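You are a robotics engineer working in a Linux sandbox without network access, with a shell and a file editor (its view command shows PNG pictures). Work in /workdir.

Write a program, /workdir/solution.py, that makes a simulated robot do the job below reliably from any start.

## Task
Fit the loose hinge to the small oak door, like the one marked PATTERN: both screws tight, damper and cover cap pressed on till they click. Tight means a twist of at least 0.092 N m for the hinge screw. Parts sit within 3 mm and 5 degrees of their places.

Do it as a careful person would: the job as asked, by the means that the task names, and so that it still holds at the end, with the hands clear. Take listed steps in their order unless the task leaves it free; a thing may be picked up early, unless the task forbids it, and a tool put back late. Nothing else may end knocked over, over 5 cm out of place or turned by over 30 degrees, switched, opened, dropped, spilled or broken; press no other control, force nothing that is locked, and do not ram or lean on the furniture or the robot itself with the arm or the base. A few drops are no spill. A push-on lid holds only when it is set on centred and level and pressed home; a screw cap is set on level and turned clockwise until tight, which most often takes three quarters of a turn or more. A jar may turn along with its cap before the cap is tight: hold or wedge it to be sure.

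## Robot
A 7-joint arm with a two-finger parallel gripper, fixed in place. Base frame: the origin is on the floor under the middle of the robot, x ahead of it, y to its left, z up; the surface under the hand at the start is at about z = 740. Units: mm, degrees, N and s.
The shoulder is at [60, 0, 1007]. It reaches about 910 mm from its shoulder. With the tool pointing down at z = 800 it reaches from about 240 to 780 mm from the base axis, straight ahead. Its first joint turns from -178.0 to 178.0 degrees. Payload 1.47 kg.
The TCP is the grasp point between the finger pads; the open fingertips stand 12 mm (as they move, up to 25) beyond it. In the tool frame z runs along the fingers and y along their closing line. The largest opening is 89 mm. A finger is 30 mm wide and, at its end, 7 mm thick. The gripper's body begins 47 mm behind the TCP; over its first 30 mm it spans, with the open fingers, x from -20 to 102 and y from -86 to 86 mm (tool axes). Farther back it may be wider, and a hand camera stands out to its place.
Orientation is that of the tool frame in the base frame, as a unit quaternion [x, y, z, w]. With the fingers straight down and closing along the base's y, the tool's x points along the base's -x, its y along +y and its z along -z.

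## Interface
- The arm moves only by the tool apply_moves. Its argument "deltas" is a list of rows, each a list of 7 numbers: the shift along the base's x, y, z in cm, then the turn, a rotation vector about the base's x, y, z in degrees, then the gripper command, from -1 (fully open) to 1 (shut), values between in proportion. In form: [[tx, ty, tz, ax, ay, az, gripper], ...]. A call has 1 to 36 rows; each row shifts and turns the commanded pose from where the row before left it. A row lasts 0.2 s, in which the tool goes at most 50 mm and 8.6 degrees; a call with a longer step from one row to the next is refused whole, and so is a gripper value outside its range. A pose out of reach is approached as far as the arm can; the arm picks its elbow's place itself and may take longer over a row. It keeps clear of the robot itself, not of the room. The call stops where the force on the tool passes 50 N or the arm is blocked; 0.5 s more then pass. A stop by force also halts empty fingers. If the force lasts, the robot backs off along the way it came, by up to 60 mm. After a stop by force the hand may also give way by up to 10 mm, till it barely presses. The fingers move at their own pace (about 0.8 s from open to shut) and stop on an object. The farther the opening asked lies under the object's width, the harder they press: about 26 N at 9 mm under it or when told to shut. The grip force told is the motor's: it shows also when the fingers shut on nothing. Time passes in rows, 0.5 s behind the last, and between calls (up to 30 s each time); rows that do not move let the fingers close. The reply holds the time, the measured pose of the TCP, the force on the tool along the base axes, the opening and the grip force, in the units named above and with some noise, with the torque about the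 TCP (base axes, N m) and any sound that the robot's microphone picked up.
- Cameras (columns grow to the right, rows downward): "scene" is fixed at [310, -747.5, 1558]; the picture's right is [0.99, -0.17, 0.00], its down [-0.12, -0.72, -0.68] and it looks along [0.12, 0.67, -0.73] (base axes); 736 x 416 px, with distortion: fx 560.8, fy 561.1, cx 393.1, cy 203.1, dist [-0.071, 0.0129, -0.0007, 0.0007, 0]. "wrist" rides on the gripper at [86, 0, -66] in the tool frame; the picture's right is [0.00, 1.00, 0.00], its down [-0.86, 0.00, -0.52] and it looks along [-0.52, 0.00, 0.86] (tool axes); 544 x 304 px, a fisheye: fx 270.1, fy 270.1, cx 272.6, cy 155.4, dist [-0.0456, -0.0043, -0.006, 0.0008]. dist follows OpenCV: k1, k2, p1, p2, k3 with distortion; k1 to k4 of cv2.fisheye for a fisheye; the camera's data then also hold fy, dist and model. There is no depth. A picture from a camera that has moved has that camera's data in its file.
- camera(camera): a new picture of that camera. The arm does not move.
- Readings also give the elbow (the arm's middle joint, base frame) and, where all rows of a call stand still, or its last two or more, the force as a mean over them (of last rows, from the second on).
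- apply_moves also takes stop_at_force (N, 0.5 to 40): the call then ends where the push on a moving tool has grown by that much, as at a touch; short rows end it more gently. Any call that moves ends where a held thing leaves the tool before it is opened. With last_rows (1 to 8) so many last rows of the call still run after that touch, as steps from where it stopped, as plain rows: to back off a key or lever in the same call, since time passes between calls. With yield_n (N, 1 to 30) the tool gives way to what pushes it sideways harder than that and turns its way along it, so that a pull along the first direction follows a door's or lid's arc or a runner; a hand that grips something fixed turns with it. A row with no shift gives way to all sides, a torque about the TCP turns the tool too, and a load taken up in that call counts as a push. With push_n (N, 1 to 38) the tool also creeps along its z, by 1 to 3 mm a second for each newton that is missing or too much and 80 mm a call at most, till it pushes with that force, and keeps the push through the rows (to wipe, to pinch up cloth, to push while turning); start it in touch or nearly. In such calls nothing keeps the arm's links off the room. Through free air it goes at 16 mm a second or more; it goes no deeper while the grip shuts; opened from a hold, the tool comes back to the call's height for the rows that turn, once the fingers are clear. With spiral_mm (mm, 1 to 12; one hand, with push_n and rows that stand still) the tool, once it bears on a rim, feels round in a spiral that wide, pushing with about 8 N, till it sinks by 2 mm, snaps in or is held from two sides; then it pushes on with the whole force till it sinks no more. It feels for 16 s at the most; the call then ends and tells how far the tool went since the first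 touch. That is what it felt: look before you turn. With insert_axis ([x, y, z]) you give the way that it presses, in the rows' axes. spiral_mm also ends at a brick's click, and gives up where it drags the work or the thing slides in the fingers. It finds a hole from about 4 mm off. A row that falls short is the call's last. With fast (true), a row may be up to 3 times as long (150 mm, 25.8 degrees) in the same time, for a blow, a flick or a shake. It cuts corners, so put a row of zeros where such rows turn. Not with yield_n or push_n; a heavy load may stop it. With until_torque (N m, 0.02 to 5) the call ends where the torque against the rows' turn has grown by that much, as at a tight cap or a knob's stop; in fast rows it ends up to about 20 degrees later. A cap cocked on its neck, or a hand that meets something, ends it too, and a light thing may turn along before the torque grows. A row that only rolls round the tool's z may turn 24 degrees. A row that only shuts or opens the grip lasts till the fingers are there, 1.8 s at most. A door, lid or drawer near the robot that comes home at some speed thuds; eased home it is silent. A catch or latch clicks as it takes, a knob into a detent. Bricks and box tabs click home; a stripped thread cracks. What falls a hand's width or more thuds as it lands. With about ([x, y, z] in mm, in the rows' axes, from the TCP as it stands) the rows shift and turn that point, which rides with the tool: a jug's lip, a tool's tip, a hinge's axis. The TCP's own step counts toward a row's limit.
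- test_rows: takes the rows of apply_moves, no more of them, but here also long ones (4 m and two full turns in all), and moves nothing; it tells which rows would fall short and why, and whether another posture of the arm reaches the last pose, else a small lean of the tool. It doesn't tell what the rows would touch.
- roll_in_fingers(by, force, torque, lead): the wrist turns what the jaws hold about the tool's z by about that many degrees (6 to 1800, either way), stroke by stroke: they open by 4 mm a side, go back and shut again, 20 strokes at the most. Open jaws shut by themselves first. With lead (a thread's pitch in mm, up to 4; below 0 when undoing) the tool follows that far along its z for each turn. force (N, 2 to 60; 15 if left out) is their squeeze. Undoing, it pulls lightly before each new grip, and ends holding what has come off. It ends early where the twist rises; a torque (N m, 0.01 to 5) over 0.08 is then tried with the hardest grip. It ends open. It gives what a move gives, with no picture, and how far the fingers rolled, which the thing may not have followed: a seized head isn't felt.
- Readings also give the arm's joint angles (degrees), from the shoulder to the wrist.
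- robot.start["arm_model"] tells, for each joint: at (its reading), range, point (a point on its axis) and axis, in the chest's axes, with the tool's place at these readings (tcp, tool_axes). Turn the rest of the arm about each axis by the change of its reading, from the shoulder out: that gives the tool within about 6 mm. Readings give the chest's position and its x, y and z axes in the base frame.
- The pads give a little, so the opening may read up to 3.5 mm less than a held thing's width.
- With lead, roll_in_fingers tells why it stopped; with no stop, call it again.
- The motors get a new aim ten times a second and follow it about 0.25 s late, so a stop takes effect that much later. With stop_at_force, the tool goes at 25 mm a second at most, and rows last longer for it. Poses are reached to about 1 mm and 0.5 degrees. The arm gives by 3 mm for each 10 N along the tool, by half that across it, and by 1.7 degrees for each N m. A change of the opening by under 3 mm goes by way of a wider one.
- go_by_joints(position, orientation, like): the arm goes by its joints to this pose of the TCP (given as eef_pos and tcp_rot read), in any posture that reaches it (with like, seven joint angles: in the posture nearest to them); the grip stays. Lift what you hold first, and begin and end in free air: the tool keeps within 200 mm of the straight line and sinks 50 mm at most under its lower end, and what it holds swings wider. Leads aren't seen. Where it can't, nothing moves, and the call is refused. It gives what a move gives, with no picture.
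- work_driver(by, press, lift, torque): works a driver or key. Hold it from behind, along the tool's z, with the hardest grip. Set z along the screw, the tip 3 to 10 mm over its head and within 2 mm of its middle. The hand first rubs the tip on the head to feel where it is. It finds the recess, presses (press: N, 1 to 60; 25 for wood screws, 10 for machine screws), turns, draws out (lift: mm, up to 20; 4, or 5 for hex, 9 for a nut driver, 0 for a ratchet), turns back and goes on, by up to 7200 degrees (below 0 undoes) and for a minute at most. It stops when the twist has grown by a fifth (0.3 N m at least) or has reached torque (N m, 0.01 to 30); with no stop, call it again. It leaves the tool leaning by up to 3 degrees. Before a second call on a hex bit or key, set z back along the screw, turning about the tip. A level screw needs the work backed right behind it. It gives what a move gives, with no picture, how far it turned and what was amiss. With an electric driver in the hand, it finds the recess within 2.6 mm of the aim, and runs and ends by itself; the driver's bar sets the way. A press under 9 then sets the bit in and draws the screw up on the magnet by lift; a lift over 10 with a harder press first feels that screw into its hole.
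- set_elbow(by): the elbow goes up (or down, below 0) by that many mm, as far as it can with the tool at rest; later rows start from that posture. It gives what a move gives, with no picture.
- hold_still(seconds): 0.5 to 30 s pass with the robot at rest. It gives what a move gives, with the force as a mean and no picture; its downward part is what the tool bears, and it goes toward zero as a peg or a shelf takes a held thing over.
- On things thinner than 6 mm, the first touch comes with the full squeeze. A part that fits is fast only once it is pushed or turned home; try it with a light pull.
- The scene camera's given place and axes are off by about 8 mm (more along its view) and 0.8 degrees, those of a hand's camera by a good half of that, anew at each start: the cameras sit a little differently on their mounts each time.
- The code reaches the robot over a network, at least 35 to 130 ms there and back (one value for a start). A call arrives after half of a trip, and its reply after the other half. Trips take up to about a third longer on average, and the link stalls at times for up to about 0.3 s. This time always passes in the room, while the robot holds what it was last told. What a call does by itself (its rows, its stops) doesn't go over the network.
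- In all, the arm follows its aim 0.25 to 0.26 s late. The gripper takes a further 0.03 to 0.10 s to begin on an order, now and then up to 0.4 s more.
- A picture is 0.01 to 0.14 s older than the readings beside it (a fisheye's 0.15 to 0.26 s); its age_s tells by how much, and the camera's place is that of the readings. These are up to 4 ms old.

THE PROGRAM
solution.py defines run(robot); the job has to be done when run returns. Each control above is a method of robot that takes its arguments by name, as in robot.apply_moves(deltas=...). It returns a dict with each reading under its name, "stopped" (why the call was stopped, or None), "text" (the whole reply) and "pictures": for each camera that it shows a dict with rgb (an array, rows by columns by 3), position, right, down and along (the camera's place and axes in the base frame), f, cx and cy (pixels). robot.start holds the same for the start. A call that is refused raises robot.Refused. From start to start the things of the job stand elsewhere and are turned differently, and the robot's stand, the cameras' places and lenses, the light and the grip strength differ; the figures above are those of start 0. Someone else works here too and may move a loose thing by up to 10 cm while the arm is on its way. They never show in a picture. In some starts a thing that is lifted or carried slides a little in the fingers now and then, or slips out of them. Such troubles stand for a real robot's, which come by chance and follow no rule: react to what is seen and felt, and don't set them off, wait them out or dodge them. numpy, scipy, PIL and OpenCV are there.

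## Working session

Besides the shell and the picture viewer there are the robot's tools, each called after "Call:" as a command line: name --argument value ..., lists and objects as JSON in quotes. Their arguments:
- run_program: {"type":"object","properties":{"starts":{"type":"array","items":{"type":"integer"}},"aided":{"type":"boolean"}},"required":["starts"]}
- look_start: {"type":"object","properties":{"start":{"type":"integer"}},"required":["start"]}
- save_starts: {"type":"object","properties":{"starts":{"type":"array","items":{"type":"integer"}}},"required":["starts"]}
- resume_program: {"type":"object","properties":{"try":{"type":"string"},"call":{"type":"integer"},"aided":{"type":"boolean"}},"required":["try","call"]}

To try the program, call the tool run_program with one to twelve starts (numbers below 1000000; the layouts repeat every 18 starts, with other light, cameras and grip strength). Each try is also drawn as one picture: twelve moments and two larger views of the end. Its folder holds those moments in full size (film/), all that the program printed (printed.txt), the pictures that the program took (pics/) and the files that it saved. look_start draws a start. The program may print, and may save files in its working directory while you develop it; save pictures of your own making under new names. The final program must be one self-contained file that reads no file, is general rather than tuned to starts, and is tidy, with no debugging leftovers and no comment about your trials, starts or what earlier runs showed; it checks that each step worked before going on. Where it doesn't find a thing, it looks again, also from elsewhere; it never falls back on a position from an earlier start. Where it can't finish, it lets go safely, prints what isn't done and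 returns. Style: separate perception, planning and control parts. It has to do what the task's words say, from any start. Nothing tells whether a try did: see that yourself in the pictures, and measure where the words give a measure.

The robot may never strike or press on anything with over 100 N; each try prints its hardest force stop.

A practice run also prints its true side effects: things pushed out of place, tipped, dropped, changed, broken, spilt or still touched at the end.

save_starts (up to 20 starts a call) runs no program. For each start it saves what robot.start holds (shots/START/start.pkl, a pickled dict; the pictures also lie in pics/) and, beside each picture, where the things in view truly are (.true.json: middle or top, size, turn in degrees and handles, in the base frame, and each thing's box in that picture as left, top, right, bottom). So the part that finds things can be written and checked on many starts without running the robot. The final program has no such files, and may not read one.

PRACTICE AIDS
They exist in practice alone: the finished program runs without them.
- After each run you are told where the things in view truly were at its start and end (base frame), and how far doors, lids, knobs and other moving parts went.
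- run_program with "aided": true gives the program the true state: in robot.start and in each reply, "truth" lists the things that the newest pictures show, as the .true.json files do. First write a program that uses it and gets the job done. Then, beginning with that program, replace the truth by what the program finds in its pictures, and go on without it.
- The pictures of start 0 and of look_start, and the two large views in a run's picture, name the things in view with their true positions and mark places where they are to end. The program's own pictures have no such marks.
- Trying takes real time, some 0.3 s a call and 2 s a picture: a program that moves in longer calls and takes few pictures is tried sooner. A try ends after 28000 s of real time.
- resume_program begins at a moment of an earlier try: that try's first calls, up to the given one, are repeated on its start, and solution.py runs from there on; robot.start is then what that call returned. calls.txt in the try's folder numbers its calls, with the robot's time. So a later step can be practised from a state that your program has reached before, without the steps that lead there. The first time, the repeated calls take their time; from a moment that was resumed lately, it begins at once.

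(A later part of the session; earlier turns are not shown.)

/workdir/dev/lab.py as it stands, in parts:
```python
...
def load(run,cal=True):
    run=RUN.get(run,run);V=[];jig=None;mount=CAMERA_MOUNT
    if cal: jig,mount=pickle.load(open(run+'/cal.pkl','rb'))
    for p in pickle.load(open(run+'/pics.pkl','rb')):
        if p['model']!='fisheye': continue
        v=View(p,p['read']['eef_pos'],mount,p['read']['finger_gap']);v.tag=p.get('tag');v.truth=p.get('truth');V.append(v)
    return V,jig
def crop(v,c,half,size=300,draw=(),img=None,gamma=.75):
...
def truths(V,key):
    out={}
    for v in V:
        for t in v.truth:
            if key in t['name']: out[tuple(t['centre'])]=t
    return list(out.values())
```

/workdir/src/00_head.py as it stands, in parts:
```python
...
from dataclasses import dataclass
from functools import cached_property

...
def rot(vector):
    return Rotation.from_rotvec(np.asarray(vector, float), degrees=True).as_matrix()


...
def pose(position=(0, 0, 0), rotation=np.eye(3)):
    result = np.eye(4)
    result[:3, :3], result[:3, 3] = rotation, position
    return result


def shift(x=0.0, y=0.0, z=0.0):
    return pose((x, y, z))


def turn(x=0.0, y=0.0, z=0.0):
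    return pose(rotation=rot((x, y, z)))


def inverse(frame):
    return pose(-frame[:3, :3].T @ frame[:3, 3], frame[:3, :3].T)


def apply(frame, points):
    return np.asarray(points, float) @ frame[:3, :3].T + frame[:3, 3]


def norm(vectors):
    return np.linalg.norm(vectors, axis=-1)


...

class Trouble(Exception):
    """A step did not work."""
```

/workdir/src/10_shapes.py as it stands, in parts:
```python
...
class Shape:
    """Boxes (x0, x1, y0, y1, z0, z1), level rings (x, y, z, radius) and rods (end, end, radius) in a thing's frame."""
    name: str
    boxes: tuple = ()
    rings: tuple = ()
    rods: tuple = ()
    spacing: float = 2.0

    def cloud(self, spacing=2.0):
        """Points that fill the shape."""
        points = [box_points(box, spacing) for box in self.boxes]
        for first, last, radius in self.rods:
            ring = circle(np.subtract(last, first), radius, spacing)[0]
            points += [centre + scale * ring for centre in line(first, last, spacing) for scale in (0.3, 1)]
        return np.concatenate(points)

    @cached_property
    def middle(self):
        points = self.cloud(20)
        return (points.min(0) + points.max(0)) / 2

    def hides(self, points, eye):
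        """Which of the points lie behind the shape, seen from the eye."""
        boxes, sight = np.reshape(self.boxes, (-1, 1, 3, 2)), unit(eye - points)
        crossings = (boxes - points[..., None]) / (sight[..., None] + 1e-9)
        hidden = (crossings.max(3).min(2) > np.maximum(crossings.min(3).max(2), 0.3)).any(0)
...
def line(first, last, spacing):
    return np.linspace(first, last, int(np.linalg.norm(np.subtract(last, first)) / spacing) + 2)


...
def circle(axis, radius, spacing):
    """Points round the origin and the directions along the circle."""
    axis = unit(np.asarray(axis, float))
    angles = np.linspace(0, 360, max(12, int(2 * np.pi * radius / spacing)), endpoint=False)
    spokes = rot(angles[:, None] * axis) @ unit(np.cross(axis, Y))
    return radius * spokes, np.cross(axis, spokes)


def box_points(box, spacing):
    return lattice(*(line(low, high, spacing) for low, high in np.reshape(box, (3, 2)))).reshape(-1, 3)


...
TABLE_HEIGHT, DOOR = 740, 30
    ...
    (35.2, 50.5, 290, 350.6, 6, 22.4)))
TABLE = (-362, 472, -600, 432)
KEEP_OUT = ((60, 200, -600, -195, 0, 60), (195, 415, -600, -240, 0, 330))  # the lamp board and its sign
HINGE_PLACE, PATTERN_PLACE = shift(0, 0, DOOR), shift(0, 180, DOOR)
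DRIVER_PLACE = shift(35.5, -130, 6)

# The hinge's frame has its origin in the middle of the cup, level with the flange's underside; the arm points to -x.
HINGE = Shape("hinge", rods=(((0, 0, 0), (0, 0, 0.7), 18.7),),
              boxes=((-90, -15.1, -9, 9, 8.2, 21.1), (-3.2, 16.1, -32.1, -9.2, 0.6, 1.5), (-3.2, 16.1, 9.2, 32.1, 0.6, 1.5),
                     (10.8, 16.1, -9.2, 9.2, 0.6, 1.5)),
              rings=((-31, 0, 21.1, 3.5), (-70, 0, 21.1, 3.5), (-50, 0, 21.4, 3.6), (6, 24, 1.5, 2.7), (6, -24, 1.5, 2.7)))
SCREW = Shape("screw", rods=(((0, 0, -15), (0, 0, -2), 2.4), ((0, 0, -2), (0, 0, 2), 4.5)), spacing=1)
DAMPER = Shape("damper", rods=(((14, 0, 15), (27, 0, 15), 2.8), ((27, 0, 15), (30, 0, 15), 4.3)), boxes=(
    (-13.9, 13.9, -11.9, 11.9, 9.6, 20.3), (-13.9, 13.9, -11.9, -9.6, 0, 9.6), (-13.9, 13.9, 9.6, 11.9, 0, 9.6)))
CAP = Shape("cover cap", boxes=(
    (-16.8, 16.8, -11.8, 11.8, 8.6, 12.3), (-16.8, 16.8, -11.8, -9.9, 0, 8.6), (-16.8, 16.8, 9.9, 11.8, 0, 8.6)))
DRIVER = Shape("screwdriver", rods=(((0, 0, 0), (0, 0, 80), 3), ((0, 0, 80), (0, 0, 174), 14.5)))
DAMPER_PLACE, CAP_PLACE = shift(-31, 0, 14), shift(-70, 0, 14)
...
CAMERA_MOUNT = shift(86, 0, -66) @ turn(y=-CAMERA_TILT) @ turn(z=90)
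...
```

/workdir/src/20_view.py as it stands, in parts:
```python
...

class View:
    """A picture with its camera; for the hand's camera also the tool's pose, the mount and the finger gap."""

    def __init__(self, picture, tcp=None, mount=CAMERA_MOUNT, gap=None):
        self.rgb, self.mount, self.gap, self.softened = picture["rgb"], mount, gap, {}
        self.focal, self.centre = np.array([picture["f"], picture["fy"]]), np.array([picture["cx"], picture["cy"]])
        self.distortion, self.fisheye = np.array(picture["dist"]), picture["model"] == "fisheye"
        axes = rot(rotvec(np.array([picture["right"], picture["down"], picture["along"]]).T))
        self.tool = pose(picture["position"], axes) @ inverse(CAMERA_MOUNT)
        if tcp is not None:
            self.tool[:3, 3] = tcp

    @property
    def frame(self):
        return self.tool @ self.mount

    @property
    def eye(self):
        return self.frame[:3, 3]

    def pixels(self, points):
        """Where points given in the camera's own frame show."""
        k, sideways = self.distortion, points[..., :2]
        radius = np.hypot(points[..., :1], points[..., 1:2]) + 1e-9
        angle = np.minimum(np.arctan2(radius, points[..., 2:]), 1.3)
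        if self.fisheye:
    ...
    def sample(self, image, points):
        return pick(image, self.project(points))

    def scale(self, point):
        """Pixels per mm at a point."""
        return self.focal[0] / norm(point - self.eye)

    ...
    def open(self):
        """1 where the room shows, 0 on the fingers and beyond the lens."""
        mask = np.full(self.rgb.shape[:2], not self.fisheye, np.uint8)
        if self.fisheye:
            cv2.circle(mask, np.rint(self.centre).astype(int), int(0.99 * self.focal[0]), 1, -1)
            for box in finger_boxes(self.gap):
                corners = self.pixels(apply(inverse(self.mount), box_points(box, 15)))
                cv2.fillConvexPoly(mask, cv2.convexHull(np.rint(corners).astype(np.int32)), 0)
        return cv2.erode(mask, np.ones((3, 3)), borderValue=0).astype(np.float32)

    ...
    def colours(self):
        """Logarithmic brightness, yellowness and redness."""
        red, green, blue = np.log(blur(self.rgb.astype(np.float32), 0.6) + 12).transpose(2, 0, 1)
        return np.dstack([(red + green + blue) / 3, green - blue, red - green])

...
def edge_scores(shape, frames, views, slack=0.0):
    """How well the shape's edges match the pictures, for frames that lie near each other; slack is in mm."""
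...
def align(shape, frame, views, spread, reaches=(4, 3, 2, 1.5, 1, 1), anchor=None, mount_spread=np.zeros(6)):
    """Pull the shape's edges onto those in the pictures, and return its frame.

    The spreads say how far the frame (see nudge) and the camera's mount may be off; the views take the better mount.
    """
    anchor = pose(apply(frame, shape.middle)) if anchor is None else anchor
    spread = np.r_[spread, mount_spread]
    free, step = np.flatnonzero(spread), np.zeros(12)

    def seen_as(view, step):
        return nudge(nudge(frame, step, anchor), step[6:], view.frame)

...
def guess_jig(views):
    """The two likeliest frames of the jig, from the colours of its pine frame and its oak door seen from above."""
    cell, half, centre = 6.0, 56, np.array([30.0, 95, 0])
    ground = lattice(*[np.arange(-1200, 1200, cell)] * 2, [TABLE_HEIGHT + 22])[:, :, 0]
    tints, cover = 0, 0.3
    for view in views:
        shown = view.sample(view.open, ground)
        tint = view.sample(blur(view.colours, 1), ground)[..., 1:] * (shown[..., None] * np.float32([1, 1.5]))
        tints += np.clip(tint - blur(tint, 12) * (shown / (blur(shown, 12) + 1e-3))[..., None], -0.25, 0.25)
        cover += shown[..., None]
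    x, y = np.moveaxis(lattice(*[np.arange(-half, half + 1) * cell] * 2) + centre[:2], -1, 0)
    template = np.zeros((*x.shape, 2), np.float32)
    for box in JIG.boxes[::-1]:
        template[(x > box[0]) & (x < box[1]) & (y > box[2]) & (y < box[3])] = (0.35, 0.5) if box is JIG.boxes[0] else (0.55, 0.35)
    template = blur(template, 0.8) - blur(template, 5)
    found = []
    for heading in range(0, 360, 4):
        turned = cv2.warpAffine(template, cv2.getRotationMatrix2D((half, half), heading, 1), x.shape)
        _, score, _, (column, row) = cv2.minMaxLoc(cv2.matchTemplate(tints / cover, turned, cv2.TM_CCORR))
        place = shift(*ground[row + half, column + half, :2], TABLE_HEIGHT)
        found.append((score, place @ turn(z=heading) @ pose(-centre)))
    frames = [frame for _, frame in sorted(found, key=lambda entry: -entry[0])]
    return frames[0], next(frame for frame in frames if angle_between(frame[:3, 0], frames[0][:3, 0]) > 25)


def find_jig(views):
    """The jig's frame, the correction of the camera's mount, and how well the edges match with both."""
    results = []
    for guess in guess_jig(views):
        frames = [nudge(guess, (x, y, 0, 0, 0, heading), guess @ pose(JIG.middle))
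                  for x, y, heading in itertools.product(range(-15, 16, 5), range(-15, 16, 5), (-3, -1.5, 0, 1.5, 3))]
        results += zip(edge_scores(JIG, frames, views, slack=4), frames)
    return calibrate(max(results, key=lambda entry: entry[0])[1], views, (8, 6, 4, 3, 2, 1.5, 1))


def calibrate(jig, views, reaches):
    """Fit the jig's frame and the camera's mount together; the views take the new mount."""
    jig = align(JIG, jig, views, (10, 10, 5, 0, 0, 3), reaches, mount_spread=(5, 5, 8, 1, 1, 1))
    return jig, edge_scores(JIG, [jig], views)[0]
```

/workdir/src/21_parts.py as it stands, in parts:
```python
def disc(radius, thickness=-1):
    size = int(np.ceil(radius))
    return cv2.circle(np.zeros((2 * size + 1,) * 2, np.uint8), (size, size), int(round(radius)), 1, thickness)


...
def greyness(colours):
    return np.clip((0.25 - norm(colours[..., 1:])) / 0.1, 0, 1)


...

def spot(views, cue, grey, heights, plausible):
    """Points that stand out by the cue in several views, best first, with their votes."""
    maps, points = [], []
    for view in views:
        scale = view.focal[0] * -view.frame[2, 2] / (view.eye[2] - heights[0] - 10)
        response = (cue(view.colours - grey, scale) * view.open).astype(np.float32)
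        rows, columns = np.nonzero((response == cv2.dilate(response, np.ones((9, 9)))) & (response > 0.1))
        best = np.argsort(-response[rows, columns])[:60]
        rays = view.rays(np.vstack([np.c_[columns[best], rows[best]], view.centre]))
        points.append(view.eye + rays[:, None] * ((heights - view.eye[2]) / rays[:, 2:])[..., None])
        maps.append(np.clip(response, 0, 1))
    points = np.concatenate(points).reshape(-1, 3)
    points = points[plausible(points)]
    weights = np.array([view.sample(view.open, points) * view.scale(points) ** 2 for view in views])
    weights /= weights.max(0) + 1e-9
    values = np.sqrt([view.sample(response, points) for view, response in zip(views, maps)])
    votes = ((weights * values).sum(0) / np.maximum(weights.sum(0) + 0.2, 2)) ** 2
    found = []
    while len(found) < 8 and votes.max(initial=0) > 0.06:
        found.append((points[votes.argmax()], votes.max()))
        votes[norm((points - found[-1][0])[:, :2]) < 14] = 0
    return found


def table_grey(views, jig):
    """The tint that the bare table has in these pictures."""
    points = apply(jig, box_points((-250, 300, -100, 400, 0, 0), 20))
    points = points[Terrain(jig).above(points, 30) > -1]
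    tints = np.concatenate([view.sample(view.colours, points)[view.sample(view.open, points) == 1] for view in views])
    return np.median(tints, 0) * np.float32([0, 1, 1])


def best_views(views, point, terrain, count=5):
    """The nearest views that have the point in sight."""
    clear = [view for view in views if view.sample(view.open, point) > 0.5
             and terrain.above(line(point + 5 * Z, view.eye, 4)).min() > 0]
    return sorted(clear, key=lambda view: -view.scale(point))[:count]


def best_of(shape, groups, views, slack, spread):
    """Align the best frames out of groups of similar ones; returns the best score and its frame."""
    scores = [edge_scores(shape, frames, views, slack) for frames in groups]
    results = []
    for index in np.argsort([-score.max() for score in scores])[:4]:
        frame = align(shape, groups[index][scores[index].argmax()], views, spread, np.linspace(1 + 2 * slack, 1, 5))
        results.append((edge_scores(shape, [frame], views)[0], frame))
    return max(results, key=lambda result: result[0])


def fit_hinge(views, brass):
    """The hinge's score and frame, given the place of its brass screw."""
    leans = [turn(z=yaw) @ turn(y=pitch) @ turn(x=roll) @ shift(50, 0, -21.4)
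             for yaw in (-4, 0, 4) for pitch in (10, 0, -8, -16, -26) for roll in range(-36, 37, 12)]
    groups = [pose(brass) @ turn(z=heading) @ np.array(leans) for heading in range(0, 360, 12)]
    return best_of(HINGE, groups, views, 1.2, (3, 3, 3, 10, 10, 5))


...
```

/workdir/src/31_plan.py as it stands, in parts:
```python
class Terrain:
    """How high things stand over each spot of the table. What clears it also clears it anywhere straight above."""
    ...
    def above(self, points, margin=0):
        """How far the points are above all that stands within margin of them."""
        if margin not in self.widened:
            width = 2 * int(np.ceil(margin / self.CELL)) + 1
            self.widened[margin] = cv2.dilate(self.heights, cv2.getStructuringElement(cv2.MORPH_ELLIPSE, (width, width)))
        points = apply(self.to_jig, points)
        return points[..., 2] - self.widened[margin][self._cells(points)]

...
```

View /workdir/pics/m.png

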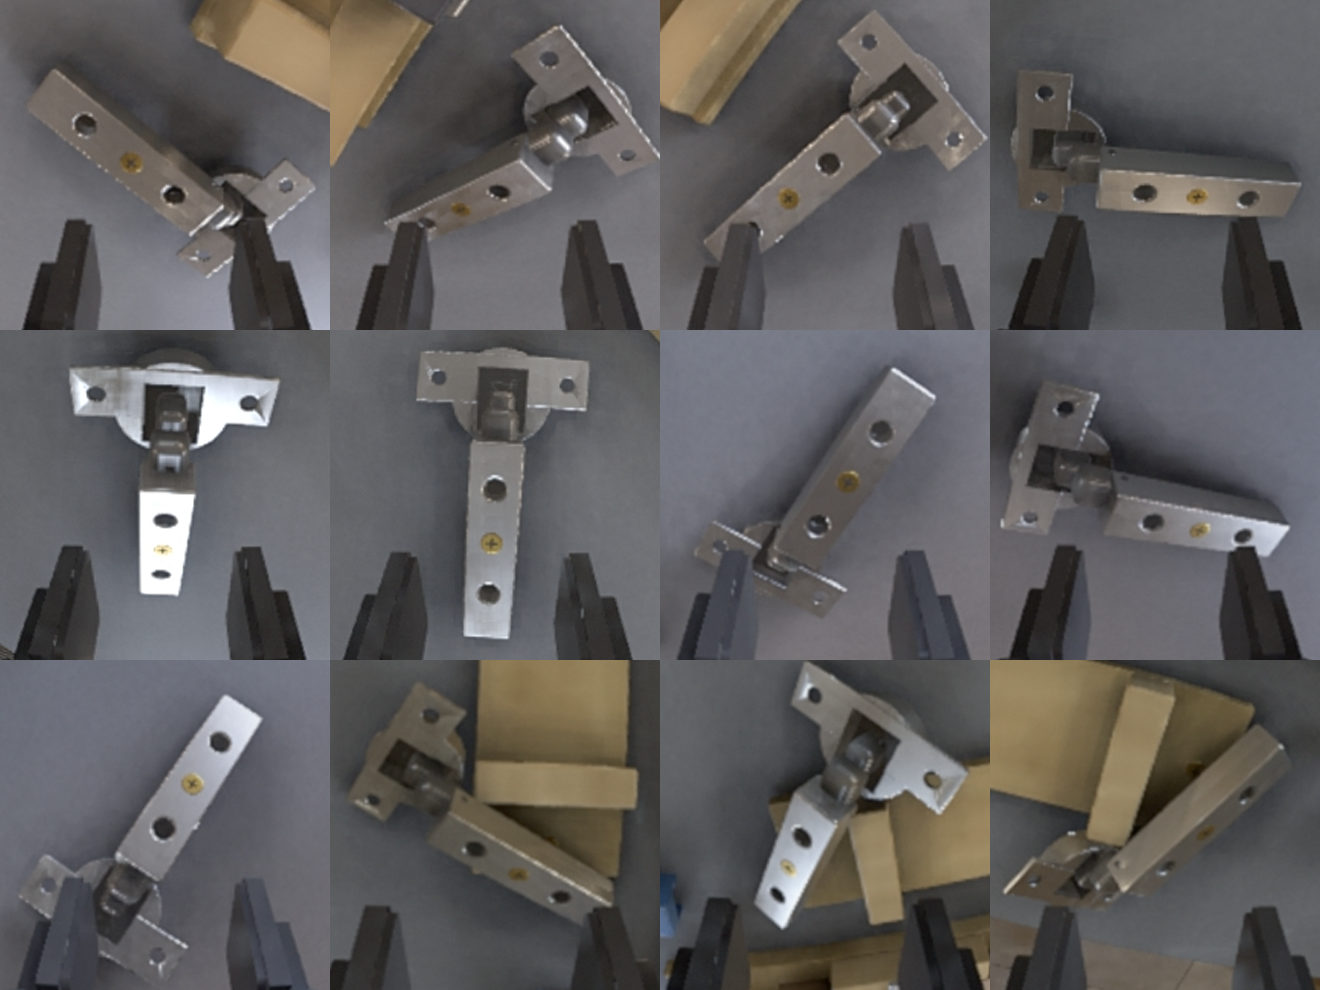

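```bash
cd /workdir && cp -r src src_old1 && python - <<'E'
import re
def sub(f,a,b):
    s=open(f).read();assert a in s,(f,a);open(f,'w').write(s.replace(a,b))
f='src/10_shapes.py'
sub(f,'''    """Boxes (x0, x1, y0, y1, z0, z1), level rings (x, y, z, radius) and rods (end, end, radius) in a thing's frame."""
''','''    """Boxes (x0, x1, y0, y1, z0, z1), level rings (x, y, z, radius) and rods (end, end, radius) in a thing's frame.

    The bulk is made of further rods, which take up room but give no reliable edges.
    """
''')
sub(f,'''    spacing: float = 2.0

    def cloud(self, spacing=2.0):
        """Points that fill the shape."""
        points = [box_points(box, spacing) for box in self.boxes]
        for first, last, radius in self.rods:
            ring = circle(np.subtract(last, first), radius, spacing)[0]
            points += [centre + scale * ring for centre in line(first, last, spacing) for scale in (0.3, 1)]
''','''    bulk: tuple = ()
    spacing: float = 2.0

    @cache
    def cloud(self, spacing=1.2):
        """Points that fill the shape."""
        points = [box_points(box, spacing) for box in self.boxes]
        for first, last, radius in self.rods + self.bulk:
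            ring = circle(np.subtract(last, first), 1, spacing / radius)[0]
            points += [centre + size * ring for centre in line(first, last, spacing) for size in line(0, radius, spacing)]
''')
sub(f,'''HINGE_PLACE, PATTERN_PLACE = shift(0, 0, DOOR), shift(0, 180, DOOR)
''','''HINGE_PLACE, PATTERN_PLACE = shift(0, 0, 31.5), shift(0, 180, 31.5)
SCREW_PLACES = shift(6, 24, 35), shift(6, -24, 35)
''')
sub(f,'''HINGE = Shape("hinge", rods=(((0, 0, 0), (0, 0, 0.7), 18.7),),
''','''HINGE = Shape("hinge", rods=(((0, 0, 0), (0, 0, 0.7), 18.7),), bulk=(((0, 0, -11.5), (0, 0, 0), 17), ((0, 0, -4), (-15, 0, 8), 6)),
''')
sub(f,'''SCREW = Shape("screw", rods=(((0, 0, -15), (0, 0, -2), 2.4), ((0, 0, -2), (0, 0, 2), 4.5)), spacing=1)''',
'''SCREW = Shape("screw", rods=(((0, 0, -15), (0, 0, -1.5), 2.6), ((0, 0, -1.5), (0, 0, 1.6), 4.6)), spacing=1)''')
sub(f,'''DRIVER = Shape("screwdriver", rods=(((0, 0, 0), (0, 0, 80), 3), ((0, 0, 80), (0, 0, 174), 14.5)))''',
'''DRIVER = Shape("screwdriver", rods=(((0, 0, 0), (0, 0, 80), 2.8), ((0, 0, 80), (0, 0, 103), 10.5), ((0, 0, 112), (0, 0, 163), 14)),
               bulk=(((0, 0, 103), (0, 0, 174), 14.5),))''')
sub('src/00_head.py','from functools import cached_property','from functools import cache, cached_property')

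f='src/20_view.py'
sub(f,'''class View:
    """A picture with its camera; for the hand's camera also the tool's pose, the mount and the finger gap."""

    def __init__(self, picture, tcp=None, mount=CAMERA_MOUNT, gap=None):
        self.rgb, self.mount, self.gap, self.softened = picture["rgb"], mount, gap, {}
''','''class Camera:
    """What is learnt about a camera on the way: its true mount, and the tint that it gives the grey table."""

    def __init__(self):
        self.mount, self.tint = CAMERA_MOUNT, np.zeros(3, np.float32)


class View:
    """A picture with its camera; for the hand's camera also the tool's pose and the finger gap."""

    def __init__(self, picture, camera, tcp=None, gap=None):
        self.rgb, self.camera, self.gap, self.softened = picture["rgb"], camera, gap, {}
''')
sub(f,'return self.tool @ self.mount','return self.tool @ self.camera.mount')
sub(f,'inverse(self.mount)','inverse(self.camera.mount)')
sub(f,'''    @cached_property
    def edges(self):''','''    @property
    def true_colours(self):
        return self.colours - self.camera.tint

    @cached_property
    def edges(self):''')
sub(f,'''    for view in views:
        view.mount = view.mount @ inverse(pose(step[6:9], rot(step[9:])))
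''','''    views[0].camera.mount = views[0].camera.mount @ inverse(pose(step[6:9], rot(step[9:])))
''')
sub(f,'the views take the better mount','the camera takes the better mount')
sub(f,'the views take the new mount','the camera takes the new mount')

f='src/21_parts.py'
sub(f,'def spot(views, cue, grey, heights, plausible)','def spot(views, cue, heights, plausible)')
sub(f,'cue(view.colours - grey, scale)','cue(view.true_colours, scale)')
sub(f,'def table_grey','def table_tint')
s=open(f).read()
s=s[:s.index('def fit_hinge')]+'''def fit_hinge(views, brass, _floor):
    """The hinge's score and frame, given the place of its brass screw."""
    leans = [turn(z=yaw) @ turn(y=pitch) @ turn(x=roll) @ shift(50, 0, -21.4)
             for yaw in (-4, 0, 4) for pitch in (10, 0, -8, -16, -26) for roll in range(-36, 37, 12)]
    groups = [pose(brass) @ turn(z=heading) @ np.array(leans) for heading in range(0, 360, 12)]
    return best_of(HINGE, groups, views, 1.2, (3, 3, 3, 10, 10, 5))


def resting(shape, rest):
    """The frame of a shape that rests, turned by rest, on the plane z = 0 with its middle over the origin."""
    return shift(*-apply(rest, shape.middle)[:2], -apply(rest, shape.cloud())[:, 2].min()) @ rest


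def level_shifts(radius, step):
    return np.array([pose(offset) for offset in box_points((-radius, radius) * 2 + (0, 0), step)[::2]])


def fit_clip(shape, radius, views, point, floor):
    """The score and frame of the damper or cap that rests on a level floor within radius of the point."""
    feet = level_shifts(radius, radius / 7) @ shift(*point[:2], floor)
    rests = [resting(shape, rest) for rest in (turn(), turn(x=90), turn(x=-90), turn(x=180), turn(y=-90))]
    groups = [feet @ turn(z=heading) @ rest for rest in rests for heading in range(0, 360, 10)]
    return best_of(shape, groups, views, radius / 14, (3, 3, 0, 0, 0, 10))


SCREW_CORE = np.concatenate([circle(Z, radius, 2)[0] + height * Z for height, radius in (
    (-13.5, 1.8), (-11, 1.8), (-8.5, 1.8), (-6, 1.8), (-3.5, 1.8), (-1, 3.9), (0, 3.9), (1, 3.7), (1.5, 2))])
SCREW_LYING = turn(y=80)


def screw_scorer(views, point):
    """Scores frames near the point by their edges and by the shine of bare metal, which a shadow lacks."""
    shines = []
    for view in views:
        bright = cv2.morphologyEx(view.colours[..., 0], cv2.MORPH_TOPHAT, disc(5 * view.scale(point)))
        shines.append(np.clip((bright - 0.03) / 0.2, 0, 1) * greyness(view.true_colours) * view.open)

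    def scores(frames, slack=0.3):
        cores = np.array([apply(frame, SCREW_CORE) for frame in frames])
        shine = np.mean([view.sample(image, cores).mean(1) for view, image in zip(views, shines)], 0)
        return edge_scores(SCREW, frames, views, slack) + shine

    return scores


def fit_screw(views, point, floor):
    """The score and frame of a screw that stands or lies on a level floor near the point."""
    scores, feet = screw_scorer(views, point), level_shifts(8.5, 1.4) @ shift(*point[:2], floor)

    def best(frames):
        return max(zip(scores(frames), frames), key=first)

    def polished(frame):
        anchor = pose(apply(frame, SCREW.middle))
        return best(np.concatenate([level_shifts(1.2, 0.35) @ anchor @ turn(z=yaw) @ inverse(anchor) @ frame
                                    for yaw in (-6, -3, 0, 3, 6)]))

    standing = best(feet @ resting(SCREW, turn()))
    lying = max((best(feet @ turn(z=heading) @ resting(SCREW, SCREW_LYING)) for heading in range(0, 360, 10)), key=first)
    return max(polished(standing[1]), polished(lying[1]), key=first)
'''
s=s.replace('key=lambda result: result[0]','key=first').replace('key=first','key=score_of')
open(f,'w').write(s)
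sub('src/20_view.py','key=lambda entry: entry[0]','key=score_of')
sub('src/20_view.py','key=lambda entry: -entry[0]','key=score_of, reverse=True')
sub('src/00_head.py','''class Trouble(Exception):''','''def score_of(entry):
    return entry[0]


class Trouble(Exception):''')
sub('dev/lab.py',"    for p in pickle.load(open(run+'/pics.pkl','rb')):","    cam=Camera();cam.mount=mount\n    for p in pickle.load(open(run+'/pics.pkl','rb')):")
sub('dev/lab.py',"View(p,p['read']['eef_pos'],mount,","View(p,cam,p['read']['eef_pos'],")
sub('dev/lab.py',"    return V,jig","    if cal and len(V)>10: cam.tint=table_tint(V,jig)\n    return V,jig")
E
cat > src/22_scene.py <<'E'
@dataclass(eq=False)
class Thing:
    """A loose thing: how it is recognised, how wide it is between the pads, and where it is (None if not known)."""
    shape: Shape
    width: float
    cue: Callable = None
    cue_heights: tuple = ()
    fit: Callable = None
    sure: float = 0.0
    frame: np.ndarray = None

    @property
    def middle(self):
        return apply(self.frame, self.shape.middle)

    @property
    def upright(self):
        return self.frame[2, 2] > 0.6


class Scene:
    """What is known of the table: the jig and the loose things."""

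    def __init__(self, jig):
        self.jig = jig
        self.hinge = Thing(HINGE, 18, brass_cue, (5, 45), fit_hinge, 0.62)
        self.damper = Thing(DAMPER, 24, blue_cue, (8, 20), partial(fit_clip, DAMPER, 14), 0.55)
        self.cap = Thing(CAP, 24, dark_cue, (4, 14), partial(fit_clip, CAP, 21), 0.55)
        self.screws = [Thing(SCREW, 9, glint_cue, (2, 14), fit_screw, 0.65) for _ in SCREW_PLACES]
        self.parts = [self.hinge, self.damper, self.cap, *self.screws]
        self.driver = Thing(DRIVER, 27, frame=jig @ DRIVER_PLACE)

    def terrain(self, without=None):
        pattern = self.jig @ PATTERN_PLACE
        placed = [(HINGE, pattern), (DAMPER, pattern @ DAMPER_PLACE), (CAP, pattern @ CAP_PLACE)]
        placed += [(thing.shape, thing.frame) for thing in (*self.parts, self.driver) if thing is not without]
        return Terrain(self.jig, [apply(frame, shape.cloud()) for shape, frame in placed if frame is not None])

    def sightings(self, thing, views):
        """Points where these views may show the thing, best first, with their votes."""
        bare, known, (low, high) = Terrain(self.jig), self.terrain(thing), thing.cue_heights

        def plausible(points):
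            x, y, _ = apply(inverse(self.jig), points).T
            height = bare.above(points)
            return ((TABLE[0] < x) & (x < TABLE[1]) & (TABLE[2] < y) & (y < TABLE[3]) & (low <= height) & (height <= high)
                    & (known.above(points, 5) == bare.above(points, 5)))

        return spot(views, thing.cue, self.jig[2, 3] + np.arange(low, high + 40, 2.0), plausible)

    def recognise(self, thing, views, point):
        """The best score and frame for the thing at a point where it was sighted."""
        views = best_views(views, point, self.terrain(thing))
        return thing.fit(views, point, point[2] - Terrain(self.jig).above(point)) if views else (0, None)


E
sed -i 's/^from functools import cache, cached_property/from functools import cache, cached_property, partial\nfrom typing import Callable/' src/00_head.py
sed -i 's/^TABLE = (-362, 472, -600, 432)/TABLE = (-355, 465, -400, 425)/' src/10_shapes.py
printf '\n\n' >> src/21_parts.py
cat > t.py <<'E'
exec(open('dev/lab.py').read())
for L in map(int,sys.argv[1:]):
    V,jig=load(L);S=Scene(jig);sv=[v for v in V if v.tag=='survey'];t0=time.time();I=inverse(jig)
    key={'hinge':'loose','damper':'damper','cover cap':'cover','screw':'hinge screw'}
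    for th in S.parts:
        T=[t['centre'] for t in truths(sv,key[th.shape.name])] or [[0,0,0]];out=[]
        for p,vote in S.sightings(th,sv)[:5 if th.shape is SCREW else 2]:
            sc,fr=S.recognise(th,sv,p)
            if fr is not None: out.append((sc+.5*vote,fr,'%.2f/%.2f e%.0f'%(sc,vote,norm(T-apply(fr,th.shape.middle)).min())))
        th.frame=max(out,key=score_of)[1];print(L,th.shape.name,[o[2] for o in sorted(out,key=score_of)[::-1]])
    print('   t',time.time()-t0)
    for t,vs in groups(V):
        th=min([x for x in S.parts if key[x.shape.name] in t['name']],key=lambda x:norm(x.middle-t['centre']));out=[]
        for p,vote in S.sightings(th,vs)[:4 if th.shape is SCREW else 2]:
            sc,fr=S.recognise(th,vs,p)
            if fr is not None: out.append('%.2f/%.2f e%.0f %s'%(sc,vote,norm(t['centre']-apply(fr,th.shape.middle)),'U' if fr[2,2]>.6 else 'L'))
        print('    close',len(vs),t['name'],t['tilt'],out)
E
(python t.py 0 1 2 3 4 5 6 7 > a.txt 2>&1 &  python t.py 8 9 10 11 12 13 14 15 17 > b.txt 2>&1; wait); cat a.txt b.txt
```

```text
0 hinge ['0.88/0.57 e2', '0.24/0.45 e170']
0 damper ['0.64/0.79 e1', '0.20/0.09 e195']
0 cover cap ['0.52/0.88 e0', '0.48/0.83 e1']
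0 screw ['0.77/0.76 e2', '0.74/0.72 e2', '0.25/0.19 e646', '0.21/0.18 e634', '0.18/0.16 e206']
0 screw ['0.74/0.72 e2', '0.25/0.19 e646', '0.26/0.15 e673', '0.21/0.18 e634', '0.18/0.16 e206']
   t 22.378916263580322
    close 3 loose cup hinge 20 ['1.02/0.87 e1 U', '0.23/0.28 e47 U']
    close 3 hinge screw 0 ['1.13/0.88 e2 U', '1.11/0.50 e80 L', '0.49/0.48 e62 U', '0.30/0.29 e60 U']
    close 3 hinge screw 0 ['1.03/0.88 e1 U', '0.87/0.47 e145 L', '0.31/0.43 e167 L', '0.44/0.38 e60 U']
    close 3 clip-on damper 0 ['0.89/0.82 e1 U', '0.89/0.53 e1 U']
    close 3 hinge cover cap 0 ['0.74/0.88 e1 U', '0.74/0.87 e1 U']
1 hinge ['0.69/0.79 e2', '0.24/0.34 e81']
1 damper ['0.74/0.84 e1', '0.19/0.20 e197']
1 cover cap ['0.73/0.91 e1', '0.73/0.89 e1']
1 screw ['0.82/0.84 e1', '0.50/0.86 e2', '0.36/0.21 e516', '0.25/0.22 e598', '0.22/0.21 e580']
1 screw ['0.50/0.86 e2', '0.45/0.20 e732', '0.36/0.21 e516', '0.25/0.22 e598', '0.22/0.21 e580']
   t 25.359976530075073
    close 3 loose cup hinge 3 ['1.13/0.87 e1 U', '0.19/0.85 e57 U']
    close 3 hinge screw 0 ['0.85/0.88 e1 U', '0.29/0.37 e57 L', '0.67/0.36 e119 L', '0.31/0.32 e95 L']
    close 3 hinge screw 0 ['0.93/0.88 e1 U', '1.26/0.78 e158 U', '0.24/0.25 e64 U', '0.18/0.22 e72 U']
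    close 3 clip-on damper 0 ['0.92/0.83 e1 U']
    close 3 hinge cover cap 0 ['0.87/0.88 e1 U', '0.53/0.31 e238 L']
2 hinge ['0.85/0.37 e1', '0.13/0.45 e431']
2 damper ['0.76/0.79 e1', '0.55/0.46 e17']
2 cover cap ['0.72/0.88 e1', '0.72/0.87 e1']
2 screw ['0.89/0.84 e1', '0.62/0.19 e8', '0.48/0.19 e250', '0.31/0.19 e452', '0.21/0.23 e599']
2 screw ['0.62/0.19 e8', '0.48/0.19 e250', '0.39/0.17 e85', '0.31/0.19 e452', '0.21/0.23 e599']
   t 24.21395754814148
    close 2 loose cup hinge 2 ['1.12/0.79 e1 U', '0.26/0.44 e74 U']
    close 5 hinge screw 0 ['1.28/0.91 e1 U', '0.46/0.78 e270 L', '1.18/0.58 e246 L', '0.82/0.51 e256 U']
    close 2 hinge screw 79 ['0.93/0.38 e2 L', '0.55/0.33 e204 L']
    close 5 clip-on damper 0 ['0.91/0.86 e1 U', '0.91/0.56 e1 U']
    close 5 hinge cover cap 0 ['0.85/0.92 e0 U', '0.85/0.91 e0 U']
3 hinge ['1.02/0.88 e1', '0.24/0.39 e166']
3 damper ['0.68/0.65 e1', '0.66/0.40 e1']
3 cover cap ['0.74/0.90 e0', '0.33/0.64 e130']
3 screw ['0.91/0.69 e2', '0.54/0.73 e3', '0.54/0.23 e210', '0.52/0.20 e275', '0.24/0.20 e705']
3 screw ['0.54/0.73 e3', '0.54/0.23 e210', '0.52/0.20 e275', '0.37/0.17 e283', '0.24/0.20 e705']
   t 24.397180795669556
    close 3 loose cup hinge 14 ['1.04/0.87 e1 U', '0.26/0.38 e157 U']
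    close 3 hinge screw 0 ['1.27/0.88 e1 U', '0.32/0.37 e255 L', '0.46/0.35 e62 U', '0.12/0.31 e237 U']
    close 3 hinge screw 0 ['1.19/0.88 e1 U', '0.21/0.27 e52 L', '1.36/0.25 e267 L']
    close 3 clip-on damper 0 ['0.83/0.83 e0 U']
    close 3 hinge cover cap 0 ['0.67/0.78 e1 U', '0.67/0.71 e1 U']
4 hinge ['1.12/0.78 e1', '0.24/0.37 e77']
4 damper ['0.67/0.74 e1', '0.20/0.17 e220']
4 cover cap ['0.67/0.90 e1', '0.67/0.78 e1']
4 screw ['1.09/0.90 e2', '0.70/0.80 e1', '0.66/0.29 e301', '0.66/0.23 e285', '0.61/0.26 e180']
4 screw ['0.70/0.80 e1', '0.66/0.29 e301', '0.66/0.23 e285', '0.61/0.26 e180', '0.21/0.23 e587']
   t 22.913774013519287
    close 3 loose cup hinge 5 ['1.16/0.87 e1 U', '0.26/0.43 e77 U']
    close 3 hinge screw 0 ['1.52/0.88 e1 U', '0.68/0.66 e222 U', '1.11/0.58 e194 L']
    close 3 hinge screw 0 ['1.29/0.88 e1 U', '0.37/0.48 e213 L']
    close 3 clip-on damper 0 ['0.87/0.82 e1 U', '0.87/0.51 e1 U']
    close 3 hinge cover cap 0 ['0.77/0.88 e0 U', '0.77/0.64 e0 U']
5 hinge ['1.06/0.91 e1', '0.27/0.28 e57']
5 damper ['0.64/0.76 e1', '0.28/0.12 e245']
5 cover cap ['0.58/0.89 e2', '0.58/0.81 e2']
5 screw ['1.19/0.85 e1', '0.89/0.79 e1', '0.45/0.25 e465', '0.30/0.25 e751', '0.31/0.21 e753']
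5 screw ['0.89/0.79 e1', '0.45/0.25 e465', '0.46/0.18 e476', '0.30/0.25 e751', '0.31/0.21 e753']
   t 21.85848617553711
    close 3 loose cup hinge 5 ['1.22/0.87 e1 U', '0.20/0.34 e48 U']
    close 3 hinge screw 0 ['1.34/0.88 e1 U', '0.24/0.25 e339 L', '0.04/0.20 e39 L', '0.32/0.20 e65 U']
    close 3 hinge screw 0 ['1.34/0.88 e1 U', '0.06/0.26 e38 L']
    close 2 clip-on damper 0 ['0.86/0.78 e1 U']
    close 3 clip-on damper 0 ['0.90/0.81 e1 U', '0.33/0.45 e181 U']
    close 3 hinge cover cap 0 ['0.58/0.88 e1 U', '0.39/0.63 e62 U']
6 hinge ['0.95/0.80 e1', '0.25/0.47 e323']
6 damper ['0.65/0.75 e1', '0.65/0.45 e1']
6 cover cap ['0.85/0.89 e0', '0.85/0.82 e0']
6 screw ['1.69/0.32 e10', '1.40/0.38 e521', '0.65/0.81 e1', '0.54/0.27 e42', '0.29/0.27 e213']
6 screw ['1.69/0.32 e10', '1.40/0.38 e521', '0.65/0.81 e1', '0.54/0.27 e42', '0.29/0.27 e213']
   t 21.170374631881714
    close 3 loose cup hinge 14 ['1.22/0.87 e1 U', '0.29/0.28 e15 U']
    close 3 hinge screw 0 ['1.21/0.88 e0 U', '0.73/0.39 e208 L', '0.34/0.34 e180 L']
    close 3 hinge screw 79 ['1.22/0.88 e1 L', '0.88/0.53 e100 L']
7 hinge ['1.01/0.83 e1', '0.26/0.34 e191']
7 damper ['0.56/0.75 e1', '0.43/0.37 e16']
7 cover cap ['0.60/0.64 e1', '0.23/0.51 e197']
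7 screw ['1.27/0.85 e1', '1.29/0.64 e1', '1.30/0.39 e1', '0.82/0.25 e370', '0.56/0.26 e198']
7 screw ['1.29/0.64 e1', '1.30/0.39 e1', '0.82/0.25 e370', '0.56/0.26 e198', '0.43/0.23 e350']
   t 21.899775981903076
    close 3 loose cup hinge 14 ['1.13/0.87 e1 U', '0.35/0.34 e96 U']
    close 3 hinge screw 0 ['1.43/0.83 e1 U', '0.81/0.31 e101 L', '0.38/0.29 e124 L']
    close 3 hinge screw 0 ['1.65/0.88 e1 U', '0.88/0.25 e390 U']
    close 3 clip-on damper 0 ['0.63/0.78 e0 U', '0.31/0.40 e168 L']
    close 3 hinge cover cap 0 ['0.61/0.88 e1 U', '0.62/0.85 e1 U']
8 hinge ['0.81/0.50 e1', '0.29/0.29 e85']
8 damper ['0.70/0.86 e1', '0.24/0.21 e87']
8 cover cap ['0.61/0.83 e1', '0.60/0.70 e1']
8 screw ['0.92/0.80 e1', '0.85/0.71 e9', '0.31/0.20 e655', '0.25/0.30 e644', '0.18/0.26 e636']
8 screw ['0.85/0.71 e9', '0.33/0.18 e682', '0.31/0.20 e655', '0.25/0.30 e644', '0.18/0.26 e636']
   t 22.45979905128479
    close 3 loose cup hinge 4 ['1.01/0.87 e1 U', '0.35/0.25 e104 U']
    close 3 hinge screw 0 ['1.16/0.88 e1 U', '1.35/0.75 e105 L', '0.65/0.41 e173 L', '0.16/0.27 e227 L']
    close 3 hinge screw 0 ['1.32/0.88 e1 U', '1.18/0.22 e423 L', '1.89/0.22 e438 L', '1.89/0.22 e438 L']
    close 3 clip-on damper 0 ['0.84/0.83 e1 U']
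    close 3 hinge cover cap 0 ['0.73/0.85 e1 U', '0.73/0.78 e1 U']
9 hinge ['0.84/0.85 e1', '0.31/0.30 e213']
9 damper ['0.66/0.79 e1', '0.66/0.51 e1']
9 cover cap ['0.76/0.89 e1', '0.26/0.66 e231']
9 screw ['0.75/0.46 e1', '0.45/0.72 e2', '0.42/0.13 e261', '0.37/0.14 e108', '0.22/0.14 e611']
9 screw ['0.45/0.72 e2', '0.70/0.13 e241', '0.42/0.13 e261', '0.37/0.14 e108', '0.22/0.14 e611']
   t 25.81029438972473
    close 3 loose cup hinge 14 ['0.98/0.87 e1 U', '0.35/0.38 e203 U']
    close 3 hinge screw 0 ['1.12/0.88 e1 U', '0.61/0.33 e202 L']
    close 3 hinge screw 0 ['1.01/0.88 e1 U', '1.01/0.81 e262 L', '1.02/0.66 e268 L', '0.81/0.44 e142 L']
    close 2 clip-on damper 0 ['0.83/0.77 e0 U', '0.83/0.41 e0 U']
    close 3 clip-on damper 0 ['0.90/0.81 e1 U', '0.90/0.45 e1 U']
    close 3 hinge cover cap 0 ['0.70/0.88 e0 U', '0.47/0.33 e71 U']
10 hinge ['0.82/0.64 e1', '0.25/0.36 e285']
10 damper ['0.71/0.77 e1', '0.72/0.32 e1']
10 cover cap ['0.75/0.86 e1', '0.79/0.76 e1']
10 screw ['1.30/0.33 e336', '0.80/0.52 e1', '0.49/0.79 e7', '0.26/0.18 e599', '0.22/0.22 e395']
10 screw ['1.30/0.33 e336', '0.80/0.52 e1', '0.49/0.79 e7', '0.26/0.18 e599', '0.22/0.22 e395']
   t 19.171468019485474
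    close 3 loose cup hinge 14 ['1.01/0.87 e1 U', '0.12/0.25 e122 U']
    close 3 hinge screw 0 ['0.96/0.88 e1 U', '0.25/0.31 e196 L', '0.16/0.21 e191 L']
    close 3 hinge screw 0 ['1.05/0.84 e1 U', '0.86/0.43 e90 L', '0.52/0.30 e139 L', '0.31/0.23 e473 L']
    close 3 clip-on damper 0 ['0.88/0.80 e0 U', '0.88/0.45 e0 U']
    close 3 hinge cover cap 0 ['0.83/0.88 e0 U', '0.83/0.87 e0 U']
11 hinge ['0.74/0.49 e1', '0.29/0.18 e394']
11 damper ['0.71/0.81 e0', '0.70/0.38 e0']
11 cover cap ['0.70/0.69 e1', '0.50/0.69 e87']
11 screw ['0.57/0.68 e2', '0.40/0.86 e1', '0.26/0.27 e526', '0.26/0.23 e797', '0.25/0.22 e707']
11 screw ['0.40/0.86 e1', '0.26/0.27 e526', '0.26/0.23 e797', '0.26/0.22 e730', '0.25/0.22 e707']
   t 22.63222575187683
    close 3 loose cup hinge 2 ['1.06/0.87 e1 U', '0.40/0.32 e20 U']
    close 3 hinge screw 79 ['0.98/0.88 e1 L', '0.98/0.56 e119 U', '0.81/0.45 e219 L']
    close 3 hinge screw 0 ['0.92/0.88 e0 U', '0.72/0.81 e117 L', '0.22/0.49 e195 L', '0.02/0.27 e49 L']
    close 3 clip-on damper 0 ['0.89/0.82 e0 U']
    close 3 hinge cover cap 0 ['0.82/0.88 e1 U', '0.82/0.88 e1 U']
12 hinge ['0.89/0.61 e1', '0.27/0.39 e70']
12 damper ['0.69/0.78 e1', '0.51/0.37 e16']
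12 cover cap ['0.72/0.89 e0', '0.72/0.86 e0']
12 screw ['1.25/0.74 e0', '0.96/0.91 e1', '0.59/0.30 e95', '0.37/0.19 e132', '0.22/0.25 e568']
12 screw ['0.96/0.91 e1', '1.16/0.20 e0', '0.59/0.30 e95', '0.37/0.19 e132', '0.22/0.25 e568']
   t 24.758962154388428
    close 3 loose cup hinge 10 ['1.25/0.87 e1 U', '0.24/0.74 e66 U']
    close 3 hinge screw 79 ['0.99/0.88 e2 L', '0.05/0.36 e53 L', '0.30/0.29 e59 U', '0.16/0.25 e248 L']
    close 3 hinge screw 0 ['1.31/0.86 e1 U', '0.55/0.81 e470 L', '0.80/0.52 e97 U', '1.29/0.51 e382 L']
    close 3 clip-on damper 0 ['0.92/0.79 e1 U']
    close 3 hinge cover cap 0 ['0.80/0.88 e0 U', '0.80/0.83 e0 U']
13 hinge ['0.68/0.58 e1', '0.14/0.27 e112']
13 damper ['0.73/0.80 e1', '0.36/0.20 e145']
13 cover cap ['0.71/0.90 e1', '0.71/0.86 e1']
13 screw ['1.08/0.76 e1', '0.81/0.72 e1', '0.27/0.18 e612', '0.23/0.23 e606', '0.21/0.26 e611']
13 screw ['0.81/0.72 e1', '0.44/0.18 e213', '0.27/0.18 e612', '0.23/0.23 e606', '0.21/0.26 e611']
   t 19.74130344390869
    close 5 loose cup hinge 36 ['0.95/0.75 e1 U', '0.21/0.73 e110 U']
    close 5 hinge screw 0 ['1.28/0.91 e1 U', '0.32/0.24 e201 L']
    close 5 hinge screw 0 ['1.44/0.91 e1 U', '1.08/0.81 e190 L', '1.20/0.50 e187 L', '1.24/0.40 e191 L']
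    close 5 clip-on damper 0 ['0.87/0.86 e1 U']
    close 5 hinge cover cap 0 ['0.71/0.91 e0 U', '0.71/0.91 e0 U']
14 hinge ['0.90/0.50 e2', '0.24/0.37 e97']
14 damper ['0.55/0.73 e1', '0.55/0.36 e1']
14 cover cap ['0.83/0.86 e2', '0.84/0.73 e2']
14 screw ['0.89/0.86 e1', '0.48/0.89 e2', '0.48/0.19 e181', '0.35/0.20 e174', '0.32/0.26 e609']
14 screw ['0.48/0.89 e2', '0.52/0.19 e277', '0.48/0.19 e181', '0.35/0.20 e174', '0.32/0.26 e609']
   t 21.812638521194458
    close 3 loose cup hinge 18 ['1.07/0.87 e2 U', '0.28/0.48 e98 U']
    close 3 hinge screw 0 ['1.27/0.88 e1 U', '0.31/0.44 e61 U', '0.30/0.28 e259 L', '0.22/0.24 e69 U']
    close 3 hinge screw 0 ['1.17/0.88 e1 U', '0.79/0.75 e154 L', '0.82/0.59 e178 L', '0.35/0.38 e61 U']
    close 3 clip-on damper 0 ['0.80/0.82 e1 U']
    close 3 hinge cover cap 0 ['0.89/0.88 e0 U', '0.89/0.87 e0 U']
15 hinge ['0.77/0.69 e2', '0.29/0.43 e274']
15 damper ['0.67/0.78 e1', '0.68/0.43 e1']
15 cover cap ['0.76/0.66 e1', '0.76/0.60 e1']
15 screw ['0.87/0.89 e2', '0.60/0.92 e1', '0.42/0.25 e228', '0.37/0.21 e267', '0.26/0.24 e661']
15 screw ['0.60/0.92 e1', '0.46/0.20 e511', '0.42/0.25 e228', '0.37/0.21 e267', '0.26/0.24 e661']
   t 19.573737621307373
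    close 3 loose cup hinge 14 ['0.83/0.87 e2 U', '0.36/0.41 e135 U']
    close 3 hinge screw 0 ['1.19/0.88 e1 U', '1.01/0.58 e178 U', '0.72/0.38 e218 L', '0.44/0.35 e201 U']
    close 3 hinge screw 0 ['1.06/0.88 e1 U', '0.64/0.29 e201 L']
    close 3 clip-on damper 0 ['0.85/0.83 e1 U']
    close 3 hinge cover cap 0 ['0.69/0.84 e0 U', '0.69/0.75 e0 U']
17 hinge ['0.98/0.81 e1', '0.15/0.34 e480']
17 damper ['0.64/0.79 e0', '0.23/0.15 e125']
17 cover cap ['0.77/0.89 e1', '0.77/0.75 e1']
17 screw ['0.62/0.67 e2', '0.47/0.78 e6', '0.66/0.23 e197', '0.62/0.22 e625']
17 screw ['0.47/0.78 e6', '0.66/0.23 e197', '0.62/0.22 e625', '0.44/0.22 e133']
   t 18.89832854270935
    close 3 loose cup hinge 14 ['1.09/0.87 e1 U', '0.61/0.25 e157 U']
    close 3 hinge screw 0 ['1.37/0.88 e1 U', '0.08/0.25 e54 L']
    close 3 hinge screw 0 ['1.52/0.88 e1 U', '0.26/0.37 e112 L']
    close 3 clip-on damper 0 ['0.91/0.82 e0 U']
    close 3 hinge cover cap 0 ['0.86/0.88 e1 U', '0.21/0.29 e121 L']
```

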